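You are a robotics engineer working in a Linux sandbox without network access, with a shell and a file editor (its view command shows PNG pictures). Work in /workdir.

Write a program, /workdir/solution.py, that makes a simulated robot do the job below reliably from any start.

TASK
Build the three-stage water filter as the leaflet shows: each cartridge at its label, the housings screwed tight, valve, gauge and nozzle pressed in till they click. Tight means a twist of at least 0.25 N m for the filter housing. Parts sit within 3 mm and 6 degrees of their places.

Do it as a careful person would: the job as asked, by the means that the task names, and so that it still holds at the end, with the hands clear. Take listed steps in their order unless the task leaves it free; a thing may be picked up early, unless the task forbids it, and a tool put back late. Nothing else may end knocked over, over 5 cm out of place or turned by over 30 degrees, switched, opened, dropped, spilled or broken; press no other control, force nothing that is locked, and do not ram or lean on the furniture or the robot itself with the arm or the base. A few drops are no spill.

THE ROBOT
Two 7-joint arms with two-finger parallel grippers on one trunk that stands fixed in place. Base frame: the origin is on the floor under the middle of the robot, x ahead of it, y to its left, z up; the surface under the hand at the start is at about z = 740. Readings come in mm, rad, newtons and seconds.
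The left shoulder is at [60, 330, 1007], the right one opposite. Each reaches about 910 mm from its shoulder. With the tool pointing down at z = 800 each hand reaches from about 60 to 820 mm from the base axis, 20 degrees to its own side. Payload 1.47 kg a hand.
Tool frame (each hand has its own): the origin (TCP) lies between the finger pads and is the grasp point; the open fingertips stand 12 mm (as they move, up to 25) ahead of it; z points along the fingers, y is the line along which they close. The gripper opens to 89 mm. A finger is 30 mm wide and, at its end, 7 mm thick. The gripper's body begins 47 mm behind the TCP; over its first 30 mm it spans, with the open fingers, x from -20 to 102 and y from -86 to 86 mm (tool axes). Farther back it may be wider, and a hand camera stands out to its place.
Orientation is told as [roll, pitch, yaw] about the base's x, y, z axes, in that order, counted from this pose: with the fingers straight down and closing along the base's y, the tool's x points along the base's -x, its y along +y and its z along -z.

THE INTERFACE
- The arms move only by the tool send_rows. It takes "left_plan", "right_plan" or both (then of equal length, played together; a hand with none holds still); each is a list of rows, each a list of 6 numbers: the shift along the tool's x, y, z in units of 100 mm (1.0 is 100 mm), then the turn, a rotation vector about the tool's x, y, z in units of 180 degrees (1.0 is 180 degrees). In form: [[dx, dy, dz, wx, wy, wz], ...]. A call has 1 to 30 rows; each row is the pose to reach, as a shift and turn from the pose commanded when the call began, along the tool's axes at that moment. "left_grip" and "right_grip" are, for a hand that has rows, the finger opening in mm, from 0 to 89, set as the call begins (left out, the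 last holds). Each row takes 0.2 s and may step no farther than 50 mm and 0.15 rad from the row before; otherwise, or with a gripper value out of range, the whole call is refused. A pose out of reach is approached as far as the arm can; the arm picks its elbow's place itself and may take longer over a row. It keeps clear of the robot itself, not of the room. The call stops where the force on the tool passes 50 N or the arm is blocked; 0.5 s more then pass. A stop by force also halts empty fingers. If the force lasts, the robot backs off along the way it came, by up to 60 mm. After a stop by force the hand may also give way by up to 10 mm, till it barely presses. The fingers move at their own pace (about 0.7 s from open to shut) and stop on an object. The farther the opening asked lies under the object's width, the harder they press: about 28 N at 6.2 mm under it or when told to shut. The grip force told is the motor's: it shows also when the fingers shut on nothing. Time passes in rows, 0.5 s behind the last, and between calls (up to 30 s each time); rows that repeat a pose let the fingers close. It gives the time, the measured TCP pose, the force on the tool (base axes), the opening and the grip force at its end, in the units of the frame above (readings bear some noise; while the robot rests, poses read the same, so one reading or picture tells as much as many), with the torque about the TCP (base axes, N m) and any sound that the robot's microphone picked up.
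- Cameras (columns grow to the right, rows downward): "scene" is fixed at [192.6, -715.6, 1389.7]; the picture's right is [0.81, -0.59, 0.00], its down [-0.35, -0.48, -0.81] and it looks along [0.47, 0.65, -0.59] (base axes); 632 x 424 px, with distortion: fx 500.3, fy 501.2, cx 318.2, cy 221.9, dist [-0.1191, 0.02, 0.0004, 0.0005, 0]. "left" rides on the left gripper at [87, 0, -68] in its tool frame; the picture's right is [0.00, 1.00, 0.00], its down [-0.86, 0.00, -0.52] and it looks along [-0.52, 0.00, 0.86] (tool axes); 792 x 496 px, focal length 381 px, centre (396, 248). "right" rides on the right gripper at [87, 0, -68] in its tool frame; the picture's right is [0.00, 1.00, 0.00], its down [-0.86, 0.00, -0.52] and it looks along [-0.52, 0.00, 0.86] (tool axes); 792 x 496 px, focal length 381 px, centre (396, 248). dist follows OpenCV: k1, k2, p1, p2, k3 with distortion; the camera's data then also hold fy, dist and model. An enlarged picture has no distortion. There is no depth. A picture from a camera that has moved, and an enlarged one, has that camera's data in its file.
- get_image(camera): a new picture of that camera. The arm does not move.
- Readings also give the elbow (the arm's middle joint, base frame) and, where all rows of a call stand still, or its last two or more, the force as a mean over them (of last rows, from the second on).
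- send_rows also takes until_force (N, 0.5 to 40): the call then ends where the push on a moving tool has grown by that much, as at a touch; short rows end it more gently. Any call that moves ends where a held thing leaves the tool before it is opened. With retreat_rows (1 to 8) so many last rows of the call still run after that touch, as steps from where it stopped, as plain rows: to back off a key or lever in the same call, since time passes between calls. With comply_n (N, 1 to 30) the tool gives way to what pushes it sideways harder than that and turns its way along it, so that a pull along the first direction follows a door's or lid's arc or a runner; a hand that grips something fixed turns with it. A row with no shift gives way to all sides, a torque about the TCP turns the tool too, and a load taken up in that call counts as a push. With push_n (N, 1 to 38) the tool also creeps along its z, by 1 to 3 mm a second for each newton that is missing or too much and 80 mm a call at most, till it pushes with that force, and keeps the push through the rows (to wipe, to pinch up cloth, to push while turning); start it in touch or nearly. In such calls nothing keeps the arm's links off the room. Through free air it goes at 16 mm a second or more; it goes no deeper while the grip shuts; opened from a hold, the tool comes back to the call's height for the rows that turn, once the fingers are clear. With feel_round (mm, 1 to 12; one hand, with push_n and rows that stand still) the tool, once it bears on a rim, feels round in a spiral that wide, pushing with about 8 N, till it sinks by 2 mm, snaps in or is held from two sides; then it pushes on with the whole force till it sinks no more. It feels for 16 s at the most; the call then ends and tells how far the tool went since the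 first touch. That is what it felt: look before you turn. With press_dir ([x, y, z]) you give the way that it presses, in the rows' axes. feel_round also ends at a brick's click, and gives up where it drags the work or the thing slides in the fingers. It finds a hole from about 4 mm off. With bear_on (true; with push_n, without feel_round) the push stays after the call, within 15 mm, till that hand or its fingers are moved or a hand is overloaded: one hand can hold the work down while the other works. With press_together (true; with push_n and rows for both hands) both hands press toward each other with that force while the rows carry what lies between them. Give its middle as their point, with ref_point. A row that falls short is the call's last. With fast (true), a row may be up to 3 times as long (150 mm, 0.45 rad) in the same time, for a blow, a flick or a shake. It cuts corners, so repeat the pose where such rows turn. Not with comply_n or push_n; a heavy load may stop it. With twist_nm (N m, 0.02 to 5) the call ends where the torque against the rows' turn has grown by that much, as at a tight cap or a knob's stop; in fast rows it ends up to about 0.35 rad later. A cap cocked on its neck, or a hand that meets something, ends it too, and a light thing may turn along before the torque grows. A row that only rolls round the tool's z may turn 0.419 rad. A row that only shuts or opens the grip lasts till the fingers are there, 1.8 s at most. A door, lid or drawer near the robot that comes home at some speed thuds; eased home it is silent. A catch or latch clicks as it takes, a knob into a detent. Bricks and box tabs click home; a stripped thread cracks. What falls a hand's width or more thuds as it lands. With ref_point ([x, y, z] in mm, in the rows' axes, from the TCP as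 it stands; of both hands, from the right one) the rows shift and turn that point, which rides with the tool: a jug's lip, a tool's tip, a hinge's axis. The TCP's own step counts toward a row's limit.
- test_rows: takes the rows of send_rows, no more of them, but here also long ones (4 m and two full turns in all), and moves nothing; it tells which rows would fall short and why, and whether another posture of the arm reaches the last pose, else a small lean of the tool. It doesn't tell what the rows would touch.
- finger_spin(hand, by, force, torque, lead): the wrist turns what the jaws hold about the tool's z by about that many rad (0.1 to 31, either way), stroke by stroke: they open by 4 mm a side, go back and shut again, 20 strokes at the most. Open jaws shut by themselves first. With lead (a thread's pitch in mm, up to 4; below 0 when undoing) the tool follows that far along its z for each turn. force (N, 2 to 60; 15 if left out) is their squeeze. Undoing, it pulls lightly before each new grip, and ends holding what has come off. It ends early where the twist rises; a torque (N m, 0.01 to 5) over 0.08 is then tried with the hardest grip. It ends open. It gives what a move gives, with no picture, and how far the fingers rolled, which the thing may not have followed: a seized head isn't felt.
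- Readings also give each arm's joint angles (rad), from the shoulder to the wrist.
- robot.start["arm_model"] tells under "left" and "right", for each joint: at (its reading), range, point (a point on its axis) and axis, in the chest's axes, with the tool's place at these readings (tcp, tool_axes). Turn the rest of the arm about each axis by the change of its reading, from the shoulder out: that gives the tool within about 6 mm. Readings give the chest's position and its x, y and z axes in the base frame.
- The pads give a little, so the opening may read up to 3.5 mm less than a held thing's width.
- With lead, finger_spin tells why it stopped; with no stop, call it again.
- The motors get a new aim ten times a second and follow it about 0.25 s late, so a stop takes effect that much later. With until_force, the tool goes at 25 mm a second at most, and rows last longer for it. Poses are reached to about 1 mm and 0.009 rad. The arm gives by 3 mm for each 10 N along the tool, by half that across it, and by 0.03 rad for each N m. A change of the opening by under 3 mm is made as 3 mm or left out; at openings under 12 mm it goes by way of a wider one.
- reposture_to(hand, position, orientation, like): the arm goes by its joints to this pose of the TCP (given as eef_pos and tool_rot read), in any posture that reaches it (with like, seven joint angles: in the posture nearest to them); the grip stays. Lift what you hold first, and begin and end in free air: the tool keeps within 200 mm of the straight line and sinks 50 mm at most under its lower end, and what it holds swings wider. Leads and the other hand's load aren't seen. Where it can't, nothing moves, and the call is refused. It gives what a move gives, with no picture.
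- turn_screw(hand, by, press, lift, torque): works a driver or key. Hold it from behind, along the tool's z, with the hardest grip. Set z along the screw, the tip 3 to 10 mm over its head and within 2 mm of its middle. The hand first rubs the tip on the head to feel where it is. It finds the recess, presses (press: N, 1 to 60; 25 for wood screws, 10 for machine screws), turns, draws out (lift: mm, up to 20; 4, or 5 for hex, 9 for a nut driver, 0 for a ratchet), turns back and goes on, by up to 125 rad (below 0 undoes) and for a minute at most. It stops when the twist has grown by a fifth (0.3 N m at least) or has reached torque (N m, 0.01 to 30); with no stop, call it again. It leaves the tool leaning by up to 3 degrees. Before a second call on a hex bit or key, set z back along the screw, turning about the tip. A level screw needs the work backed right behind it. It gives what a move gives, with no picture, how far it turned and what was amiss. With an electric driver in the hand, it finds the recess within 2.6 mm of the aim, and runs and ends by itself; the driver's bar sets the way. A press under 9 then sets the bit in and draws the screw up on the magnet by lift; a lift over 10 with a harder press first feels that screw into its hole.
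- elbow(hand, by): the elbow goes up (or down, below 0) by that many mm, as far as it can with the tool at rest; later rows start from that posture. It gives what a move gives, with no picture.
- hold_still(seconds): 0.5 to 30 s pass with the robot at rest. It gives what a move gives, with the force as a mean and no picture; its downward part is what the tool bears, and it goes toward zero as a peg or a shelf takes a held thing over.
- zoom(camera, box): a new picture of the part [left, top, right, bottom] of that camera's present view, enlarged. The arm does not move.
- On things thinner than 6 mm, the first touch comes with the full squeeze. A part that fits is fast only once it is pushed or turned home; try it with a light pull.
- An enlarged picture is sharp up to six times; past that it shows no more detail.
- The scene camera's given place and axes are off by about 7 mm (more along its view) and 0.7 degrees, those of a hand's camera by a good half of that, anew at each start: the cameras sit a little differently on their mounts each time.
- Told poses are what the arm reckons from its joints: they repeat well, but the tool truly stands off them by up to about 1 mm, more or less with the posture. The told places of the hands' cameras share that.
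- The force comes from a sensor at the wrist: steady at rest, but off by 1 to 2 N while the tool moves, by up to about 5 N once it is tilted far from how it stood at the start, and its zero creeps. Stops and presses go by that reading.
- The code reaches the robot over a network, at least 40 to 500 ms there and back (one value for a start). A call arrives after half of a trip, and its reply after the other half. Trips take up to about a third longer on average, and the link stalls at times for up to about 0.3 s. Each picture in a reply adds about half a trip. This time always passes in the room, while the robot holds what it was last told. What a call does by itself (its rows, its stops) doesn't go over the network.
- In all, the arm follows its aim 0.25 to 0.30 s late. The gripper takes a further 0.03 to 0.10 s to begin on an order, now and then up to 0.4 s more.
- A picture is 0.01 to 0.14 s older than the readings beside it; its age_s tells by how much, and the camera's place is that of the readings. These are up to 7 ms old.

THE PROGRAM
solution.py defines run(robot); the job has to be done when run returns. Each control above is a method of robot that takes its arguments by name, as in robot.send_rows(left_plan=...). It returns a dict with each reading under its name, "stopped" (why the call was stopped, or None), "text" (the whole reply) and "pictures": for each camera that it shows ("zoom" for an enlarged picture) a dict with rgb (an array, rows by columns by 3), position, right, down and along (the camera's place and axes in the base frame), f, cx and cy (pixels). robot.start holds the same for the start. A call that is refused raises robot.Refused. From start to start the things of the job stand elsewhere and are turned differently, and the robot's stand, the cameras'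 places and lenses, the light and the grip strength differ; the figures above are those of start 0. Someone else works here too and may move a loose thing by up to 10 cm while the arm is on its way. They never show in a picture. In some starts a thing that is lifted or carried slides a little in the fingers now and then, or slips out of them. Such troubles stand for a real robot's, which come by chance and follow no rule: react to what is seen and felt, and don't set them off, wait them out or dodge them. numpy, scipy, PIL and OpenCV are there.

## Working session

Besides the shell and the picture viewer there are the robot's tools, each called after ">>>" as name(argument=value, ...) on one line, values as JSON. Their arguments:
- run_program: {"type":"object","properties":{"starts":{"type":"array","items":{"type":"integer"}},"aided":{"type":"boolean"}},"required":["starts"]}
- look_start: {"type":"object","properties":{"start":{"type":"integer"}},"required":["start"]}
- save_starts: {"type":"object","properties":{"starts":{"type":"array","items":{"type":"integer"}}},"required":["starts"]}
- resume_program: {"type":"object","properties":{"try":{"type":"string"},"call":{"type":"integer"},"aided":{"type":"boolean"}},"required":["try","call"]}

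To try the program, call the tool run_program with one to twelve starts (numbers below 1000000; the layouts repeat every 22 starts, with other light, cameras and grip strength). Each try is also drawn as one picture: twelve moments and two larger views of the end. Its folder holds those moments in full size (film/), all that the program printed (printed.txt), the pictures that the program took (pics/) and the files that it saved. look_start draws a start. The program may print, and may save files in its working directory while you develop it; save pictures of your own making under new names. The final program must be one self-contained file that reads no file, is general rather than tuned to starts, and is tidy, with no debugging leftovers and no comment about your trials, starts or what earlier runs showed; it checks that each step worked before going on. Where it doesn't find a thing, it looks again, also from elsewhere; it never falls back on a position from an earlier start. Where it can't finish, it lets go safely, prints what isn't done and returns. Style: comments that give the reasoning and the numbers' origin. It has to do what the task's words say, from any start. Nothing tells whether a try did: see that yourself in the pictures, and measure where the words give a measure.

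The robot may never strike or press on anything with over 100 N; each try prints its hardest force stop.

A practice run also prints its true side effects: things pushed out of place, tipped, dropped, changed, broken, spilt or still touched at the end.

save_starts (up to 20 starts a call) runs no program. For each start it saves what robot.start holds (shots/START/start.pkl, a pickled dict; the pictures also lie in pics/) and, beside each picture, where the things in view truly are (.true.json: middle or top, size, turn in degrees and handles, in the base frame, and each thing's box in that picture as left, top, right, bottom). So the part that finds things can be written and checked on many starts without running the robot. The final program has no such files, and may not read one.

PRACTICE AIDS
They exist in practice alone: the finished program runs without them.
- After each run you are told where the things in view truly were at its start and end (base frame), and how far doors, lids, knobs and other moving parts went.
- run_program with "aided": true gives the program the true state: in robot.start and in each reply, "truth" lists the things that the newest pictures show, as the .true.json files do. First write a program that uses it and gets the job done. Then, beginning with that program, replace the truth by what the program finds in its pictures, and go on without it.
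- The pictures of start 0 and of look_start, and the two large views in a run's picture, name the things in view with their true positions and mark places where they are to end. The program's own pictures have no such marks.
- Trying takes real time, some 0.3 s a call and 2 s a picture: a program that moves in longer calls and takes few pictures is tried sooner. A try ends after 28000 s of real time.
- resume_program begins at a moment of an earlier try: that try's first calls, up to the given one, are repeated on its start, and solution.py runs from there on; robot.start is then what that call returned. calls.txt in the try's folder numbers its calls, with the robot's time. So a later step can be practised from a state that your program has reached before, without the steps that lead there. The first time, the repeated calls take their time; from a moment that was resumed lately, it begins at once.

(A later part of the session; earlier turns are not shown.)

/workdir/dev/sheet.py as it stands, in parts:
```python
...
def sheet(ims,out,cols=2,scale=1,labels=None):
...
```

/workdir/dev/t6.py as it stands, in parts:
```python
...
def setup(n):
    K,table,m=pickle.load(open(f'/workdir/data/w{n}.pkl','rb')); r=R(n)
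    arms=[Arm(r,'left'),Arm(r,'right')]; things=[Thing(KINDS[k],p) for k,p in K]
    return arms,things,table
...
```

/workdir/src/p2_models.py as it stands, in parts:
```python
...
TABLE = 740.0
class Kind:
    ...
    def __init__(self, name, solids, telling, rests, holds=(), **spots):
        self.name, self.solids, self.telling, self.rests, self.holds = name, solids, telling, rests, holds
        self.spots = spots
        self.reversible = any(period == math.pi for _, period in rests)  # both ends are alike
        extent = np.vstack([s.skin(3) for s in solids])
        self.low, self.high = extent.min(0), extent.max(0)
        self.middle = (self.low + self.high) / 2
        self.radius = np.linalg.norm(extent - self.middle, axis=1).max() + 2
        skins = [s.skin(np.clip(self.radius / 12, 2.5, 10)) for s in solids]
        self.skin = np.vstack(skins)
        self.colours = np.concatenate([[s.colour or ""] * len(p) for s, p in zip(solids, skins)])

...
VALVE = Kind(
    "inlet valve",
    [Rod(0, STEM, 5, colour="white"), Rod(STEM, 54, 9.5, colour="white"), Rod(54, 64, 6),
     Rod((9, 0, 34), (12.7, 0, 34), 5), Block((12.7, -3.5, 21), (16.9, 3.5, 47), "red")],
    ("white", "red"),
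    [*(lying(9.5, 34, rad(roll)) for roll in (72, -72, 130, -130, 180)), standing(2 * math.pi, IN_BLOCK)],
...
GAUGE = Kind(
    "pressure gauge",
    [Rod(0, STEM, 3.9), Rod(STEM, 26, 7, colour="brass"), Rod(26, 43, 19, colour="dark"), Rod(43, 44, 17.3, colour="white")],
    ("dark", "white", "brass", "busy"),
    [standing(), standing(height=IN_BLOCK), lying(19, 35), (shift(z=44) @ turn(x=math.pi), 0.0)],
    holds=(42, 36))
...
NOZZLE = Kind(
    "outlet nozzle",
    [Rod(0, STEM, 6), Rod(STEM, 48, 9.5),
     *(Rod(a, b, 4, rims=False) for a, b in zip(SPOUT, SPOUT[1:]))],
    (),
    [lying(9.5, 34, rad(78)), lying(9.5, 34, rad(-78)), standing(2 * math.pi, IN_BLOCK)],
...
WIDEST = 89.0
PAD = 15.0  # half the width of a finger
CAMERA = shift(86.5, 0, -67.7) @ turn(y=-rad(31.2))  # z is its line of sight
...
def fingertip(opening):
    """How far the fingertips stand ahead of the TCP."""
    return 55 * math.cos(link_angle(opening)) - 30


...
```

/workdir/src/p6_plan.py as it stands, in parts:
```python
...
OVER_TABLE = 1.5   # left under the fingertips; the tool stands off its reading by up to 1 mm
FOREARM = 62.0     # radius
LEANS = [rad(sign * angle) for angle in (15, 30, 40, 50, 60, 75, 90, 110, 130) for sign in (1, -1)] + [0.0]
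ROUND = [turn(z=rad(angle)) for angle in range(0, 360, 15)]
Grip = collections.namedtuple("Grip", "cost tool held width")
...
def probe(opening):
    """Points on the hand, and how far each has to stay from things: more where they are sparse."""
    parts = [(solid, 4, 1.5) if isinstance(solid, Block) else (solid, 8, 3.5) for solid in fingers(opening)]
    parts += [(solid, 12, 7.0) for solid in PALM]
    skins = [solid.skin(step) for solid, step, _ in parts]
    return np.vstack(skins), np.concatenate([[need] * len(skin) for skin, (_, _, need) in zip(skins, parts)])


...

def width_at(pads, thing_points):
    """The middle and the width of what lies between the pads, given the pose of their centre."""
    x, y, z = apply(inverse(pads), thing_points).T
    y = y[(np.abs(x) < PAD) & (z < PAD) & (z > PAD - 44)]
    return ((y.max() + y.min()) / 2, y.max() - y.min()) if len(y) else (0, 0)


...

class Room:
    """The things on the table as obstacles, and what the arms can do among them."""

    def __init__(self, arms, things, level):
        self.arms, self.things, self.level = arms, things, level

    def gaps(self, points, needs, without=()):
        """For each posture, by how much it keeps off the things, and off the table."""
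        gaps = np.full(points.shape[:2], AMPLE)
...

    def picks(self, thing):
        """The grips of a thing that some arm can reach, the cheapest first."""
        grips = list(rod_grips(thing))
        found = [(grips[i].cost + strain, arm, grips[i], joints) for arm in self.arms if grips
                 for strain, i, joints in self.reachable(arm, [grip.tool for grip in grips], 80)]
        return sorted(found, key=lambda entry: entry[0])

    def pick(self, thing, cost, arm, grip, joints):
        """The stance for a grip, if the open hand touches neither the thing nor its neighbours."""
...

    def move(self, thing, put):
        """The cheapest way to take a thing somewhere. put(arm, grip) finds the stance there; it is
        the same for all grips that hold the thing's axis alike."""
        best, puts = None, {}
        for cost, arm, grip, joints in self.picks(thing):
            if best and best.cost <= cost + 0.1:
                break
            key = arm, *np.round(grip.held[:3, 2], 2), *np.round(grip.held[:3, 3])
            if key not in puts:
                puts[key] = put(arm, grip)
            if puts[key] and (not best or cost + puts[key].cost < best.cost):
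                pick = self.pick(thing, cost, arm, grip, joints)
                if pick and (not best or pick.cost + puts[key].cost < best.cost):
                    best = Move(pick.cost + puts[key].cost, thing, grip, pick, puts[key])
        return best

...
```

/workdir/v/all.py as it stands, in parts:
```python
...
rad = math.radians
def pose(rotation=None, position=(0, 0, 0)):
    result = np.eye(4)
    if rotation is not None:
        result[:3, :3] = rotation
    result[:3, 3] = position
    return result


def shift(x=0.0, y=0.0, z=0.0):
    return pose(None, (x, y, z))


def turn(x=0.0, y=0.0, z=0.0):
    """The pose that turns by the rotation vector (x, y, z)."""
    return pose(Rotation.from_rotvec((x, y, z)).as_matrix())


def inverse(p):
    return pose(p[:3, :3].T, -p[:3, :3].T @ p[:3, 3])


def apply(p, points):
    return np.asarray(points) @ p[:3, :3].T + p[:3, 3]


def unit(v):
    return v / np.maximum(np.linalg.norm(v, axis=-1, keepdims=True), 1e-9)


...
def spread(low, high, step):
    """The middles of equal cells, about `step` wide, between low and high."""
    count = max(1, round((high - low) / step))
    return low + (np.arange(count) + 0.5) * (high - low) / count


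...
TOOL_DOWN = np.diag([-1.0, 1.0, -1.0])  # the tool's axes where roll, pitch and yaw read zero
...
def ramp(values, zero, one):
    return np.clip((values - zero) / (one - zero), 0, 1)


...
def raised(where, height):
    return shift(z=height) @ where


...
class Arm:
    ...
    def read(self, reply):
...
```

View /workdir/v/a.png

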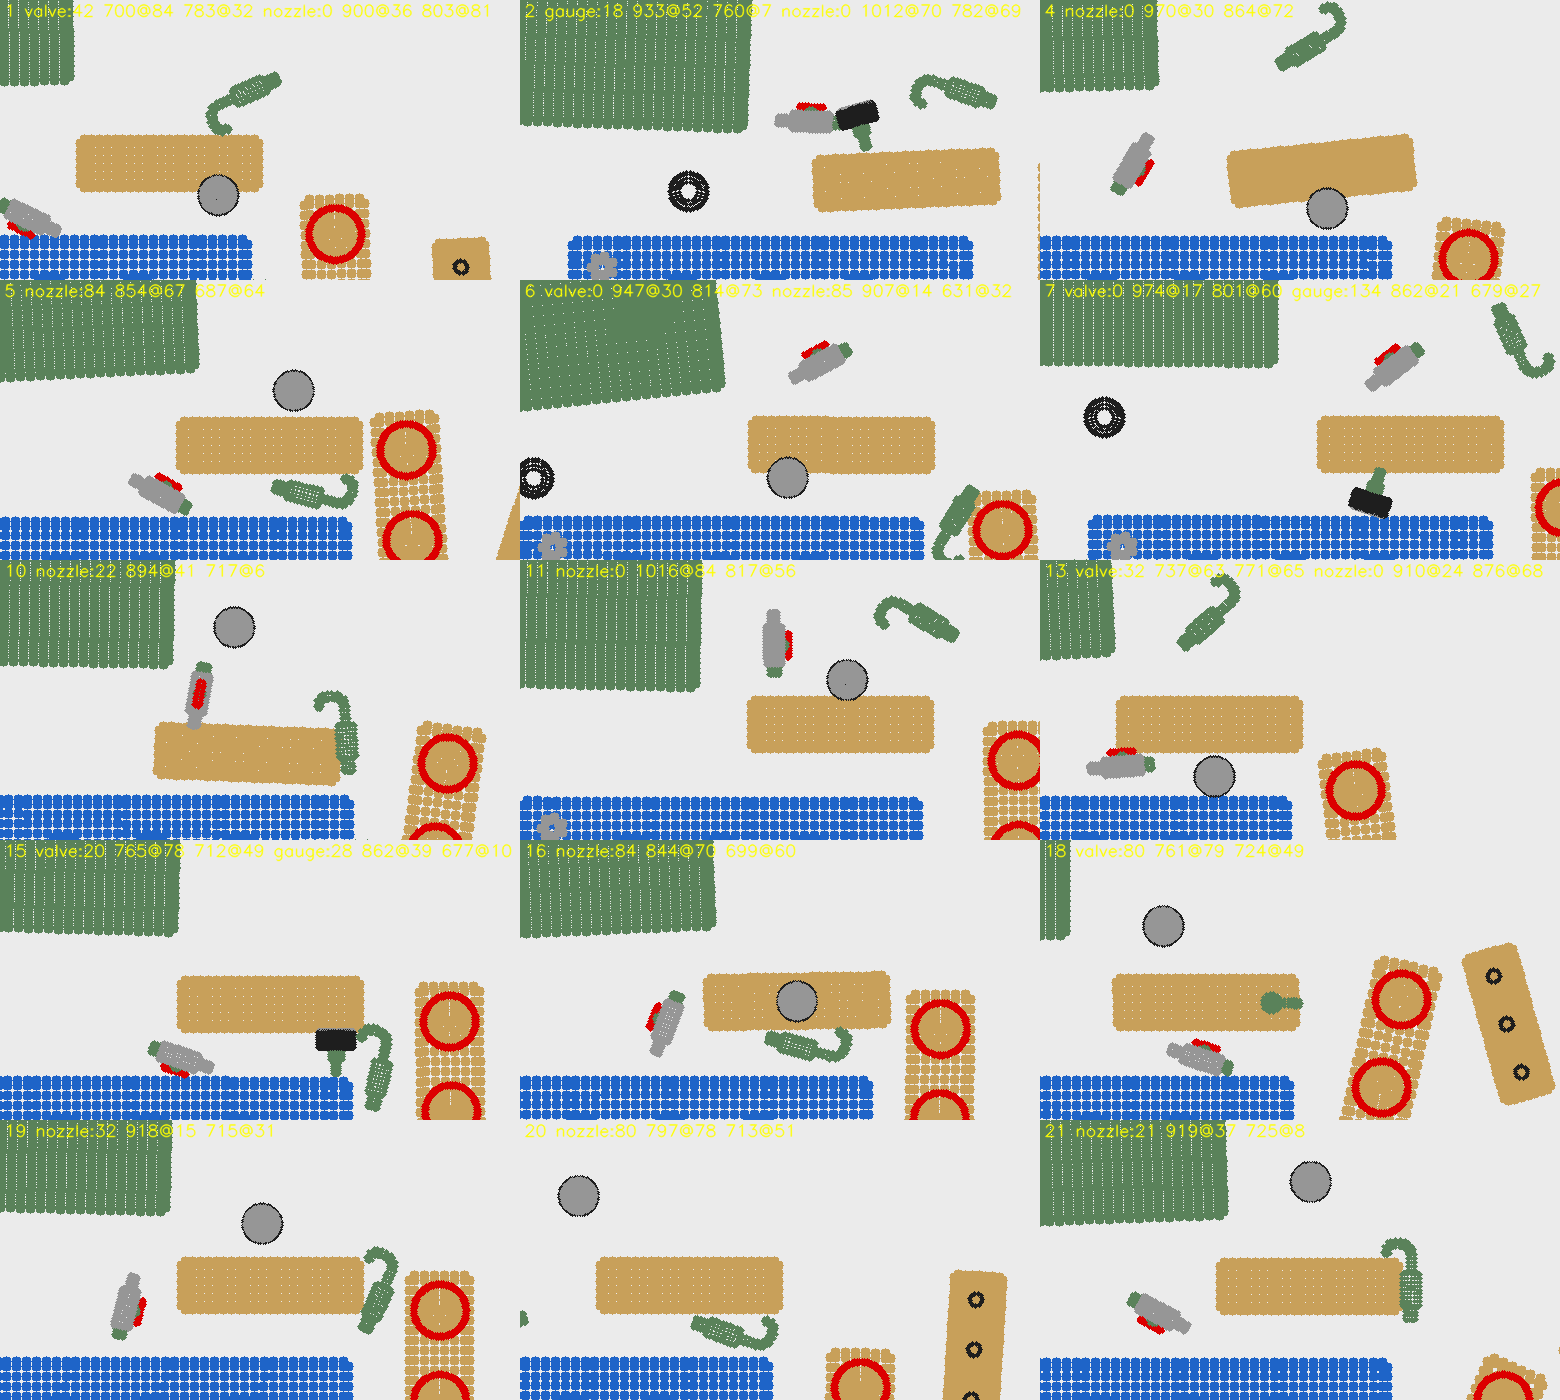

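```bash
cd /workdir && python - <<'E'
p='/workdir/src/p2_models.py'; s=open(p).read()
s=s.replace('''        extent = np.vstack([s.skin(3) for s in solids])
        self.low, self.high = extent.min(0), extent.max(0)
        self.middle = (self.low + self.high) / 2
        self.radius = np.linalg.norm(extent - self.middle, axis=1).max() + 2
''','''        self.fine = np.vstack([s.skin(2 if holds else 4) for s in solids])  # to judge grips by
        self.middle = (self.fine.min(0) + self.fine.max(0)) / 2
        self.radius = np.linalg.norm(self.fine - self.middle, axis=1).max() + 2
''')
open(p,'w').write(s)
p='/workdir/src/p6_plan.py'; s=open(p).read()
old=s[s.index("def width_at("):s.index("class Room:")]
new='''def between(local, grow=0.0):
    """Of points in the frame of the pads' centre, those that lie between the pads."""
    x, _, z = local.T
    return local[(np.abs(x) < PAD + grow) & (z < PAD + grow) & (z > PAD - 44)]


def lowered(pads, skin, height):
    """Centres the pads on what lies between them, their lowest corner no lower than `height`.
    Returns their pose and the points of the skin in its frame."""
    for _ in range(2):
        across = between(apply(inverse(pads), skin))[:, 1]
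        across = across if len(across) else np.zeros(1)
        pads = pads @ shift(y=(across.min() + across.max()) / 2)
        corner = pads[2, 3] - np.abs(pads[2, :3]) @ (PAD, np.ptp(across) / 2 + 11, PAD)
        pads = raised(pads, max(0, height - corner))
    return pads, apply(inverse(pads), skin)


def grip_at(cost, pads, width, where):
    tool = pads @ shift(z=PAD - fingertip(width))
    return Grip(cost, tool, inverse(tool) @ where, width)


def rod_grips(thing):
    """The ways to grip a part across its axis, so that it can be fitted."""
    kind = thing.kind
    upright = abs(thing.pose[2, 2]) > 0.85
    ends = [thing.pose]
    if kind.reversible and not upright:
        ends.append(thing.pose @ shift(z=2 * kind.middle[2]) @ turn(x=math.pi))
    for where in ends:
        skin = apply(where, kind.skin)
        level = math.atan2(where[2, 1], where[2, 0])
        spins = ([(0, spin) for spin in ROUND] if upright else
                 [(0.6 * abs(roll), turn(z=level + half + rad(12 * roll))) for half in (0, math.pi) for roll in (0, 1, -1)])
        for (penalty, spin), lean, (rank, height) in itertools.product(spins, LEANS, enumerate(kind.holds)):
            wanted = where @ shift(z=height) @ spin @ pose(TOOL_DOWN) @ turn(y=lean)
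            if wanted[2, 2] > 0.05:
                continue
            pads, local = lowered(wanted, skin, TABLE + OVER_TABLE)
            if np.abs((inverse(pads) @ wanted)[::2, 3]).max() < PAD - 3:
                grip = grip_at(0.3 * rank + penalty, pads, min(np.ptp(between(local)[:, 1]), WIDEST), where)
                # The camera should see the part's lower end from the side, to aim it at its place.
                sight = np.linalg.norm(np.cross(unit(grip.held[:3, 3] - CAMERA[:3, 3]), grip.held[:3, 2]))
                yield grip._replace(cost=grip.cost + ramp(sight, 0.5, 0.2))


def level_grips(thing):
    """Pads that close about level on a thing: in every direction and lean, at every place."""
    skin = apply(thing.pose, thing.kind.fine)
    top, middle = skin[:, 2].max(), thing.middle
    heights = [TABLE + OVER_TABLE] if top < TABLE + 21 else [top - 10, top - 18]
    for yaw, lean, roll in itertools.product(ROUND, (0, 15, -15, 30, -30, -45, -60), (0, 8, -8)):
        attitude = yaw @ pose(TOOL_DOWN) @ turn(y=-rad(lean)) @ turn(x=rad(roll))
        aside = (skin - middle) @ yaw[:3, 0]
        for place, height in itertools.product(spread(aside.min() - 10, aside.max() + 10, 3 + thing.kind.radius / 15), heights):
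            near = skin[np.abs(aside - place) < 26]
            pads = shift(*(middle + place * yaw[:3, 0])[:2], height + PAD) @ attitude
            yield (0.03 * abs(roll) + 0.01 * abs(place), *lowered(pads, near, height))


def loose_grips(thing):
    """Any firm grip, to get a thing out of a corner. It is firm if both pads bear with their faces,
    not their edges, at places that lie opposite within the angle of friction."""
    for cost, pads, local in level_grips(thing):
        inner, outer = between(local, -3), between(local, 1.5)
        if len(inner) and 7 < np.ptp(outer[:, 1]) < min(np.ptp(inner[:, 1]) + 1.5, WIDEST - 5):
            a, b = (inner[side * inner[:, 1] > (side * inner[:, 1]).max() - 0.7][:, ::2] for side in (-1, 1))
            offset = np.maximum(0, np.maximum(a.min(0) - b.max(0), b.min(0) - a.max(0)))
            if np.linalg.norm(offset) < 0.2 * np.ptp(inner[:, 1]):
                yield grip_at(cost + 0.5, pads, np.ptp(inner[:, 1]), thing.pose)


def turning_grips(thing):
    """Pads that close aslant on the middle of a lying part, and so turn it into their own direction."""
    for cost, pads, local in level_grips(thing):
        slant = abs(pads[:3, 1] @ thing.pose[:3, 2])
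        hub = apply(inverse(pads) @ thing.pose, (0, 0, thing.kind.middle[2]))
        inside = between(local, 1.5)[:, 1]
        if 0.25 < slant < 0.87 and np.linalg.norm(np.cross(hub, pads[2, :3])) < 7 and len(inside) and np.ptp(inside) < WIDEST - 14:
            yield grip_at(cost + slant, pads @ shift(z=fingertip(np.ptp(inside)) - fingertip(20)), np.ptp(inside), thing.pose)


'''
s=s.replace(old,new)
s=s.replace('''    def picks(self, thing):
        """The grips of a thing that some arm can reach, the cheapest first."""
        grips = list(rod_grips(thing))
''','''    def picks(self, grips):
        """Those of some grips that an arm can reach, the cheapest first."""
        grips = list(grips)
''').replace("in self.picks(thing):","in self.picks(grips):").replace("def move(self, thing, put):","def move(self, thing, grips, put):")
s=s.replace("LEANS = [rad(sign * angle) for angle in (15, 30, 40, 50, 60, 75, 90, 110, 130) for sign in (1, -1)] + [0.0]","LEANS = [rad(sign * angle) for angle in (15, 30, 40, 50, 60, 75, 90) for sign in (1, -1)] + [0.0]")
open(p,'w').write(s)
E
cat > dev/t8.py <<'E'
exec(open('/workdir/dev/t7.py').read().split("\nif __name__")[0])
def best_pick(room,t,grips):
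    best=None; P=room.picks(grips)
    for p in P:
        if best and best[0].cost<=p[0]: break
        s=room.pick(t,*p)
        if s and(not best or s.cost<best[0].cost): best=s,p[2]
    return best,len(P)
ims=[];lab=[]
for n in map(int,sys.argv[2:]):
    arms,things,table=setup(n); room=Room(arms,things,TABLE); s=f'{n}'; t0=time.time(); ex=[]
    for t in things:
        if t.kind in(VALVE,GAUGE,NOZZLE) and not best_pick(room,t,rod_grips(t))[0]:
            s+=f' {t.kind.name.split()[1]}'
            for f in (loose_grips,turning_grips):
                b,k=best_pick(room,t,f(t))
                if b:
                    s+=f' {f.__name__[0]}{b[0].arm.name[0].upper()}{lean(b[0].tool)}w{b[1].width:.0f}o{b[0].opening:.0f}c{b[0].cost:.1f}'; P=apply(b[0].tool,probe(round(b[0].opening))[0]); ex.append(P[P[:,2]<765]); break
                else: s+=f' {f.__name__[0]}-({k})'
    print(s,f'{time.time()-t0:.0f}s',flush=True); ims.append(top(things,ex,box=(660,-400,940,120),s=1)); lab.append(s)
sheet(ims,sys.argv[1],cols=3,labels=lab)
E
export OMP_NUM_THREADS=1; (python dev/t8.py v/b.png 1 2 4 5 6 7 10 11 > v/o1.txt 2>&1 &) ; python dev/t8.py v/c.png 13 15 16 18 19 20 21 > v/o2.txt 2>&1; sleep 25; cat v/o1.txt v/o2.txt; python -c "
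import cv2,numpy as np; cv2.imwrite('v/a.png',np.vstack([cv2.imread('v/b.png'),cv2.imread('v/c.png')]))"
```

```text
1 valve lL15w50o64c0.7 nozzle lR30w78o89c0.6 4s
2 valve l-(61) tR31w32o46c1.0 gauge lR15w37o51c2.0 nozzle lR30w82o89c0.6 8s
4 nozzle l-(5) tR45w59o73c1.4 4s
5 nozzle lR0w80o89c1.2 5s
6 valve lR30w64o78c0.6 nozzle lR31w49o63c0.9 6s
7 valve lR30w65o79c0.6 gauge lR0w39o53c0.5 6s
10 valve lR60w25o39c1.5 nozzle lR15w82o89c0.8 5s
11 nozzle lR31w49o63c0.8 2s
13 valve lL15w64o78c0.7 nozzle lR45w48o62c1.1 4s
15 valve lR15w63o77c0.9 gauge lR0w37o51c0.5 6s
16 valve lL30w27o41c0.6 nozzle l-(319) tR8w69o76c2.7 10s
18 valve lR15w64o78c0.6 4s
19 nozzle lR15w80o89c0.6 2s
20 nozzle lR0w82o89c1.8 5s
21 valve lL15w64o78c0.6 nozzle lR15w48o62c0.8 4s
```

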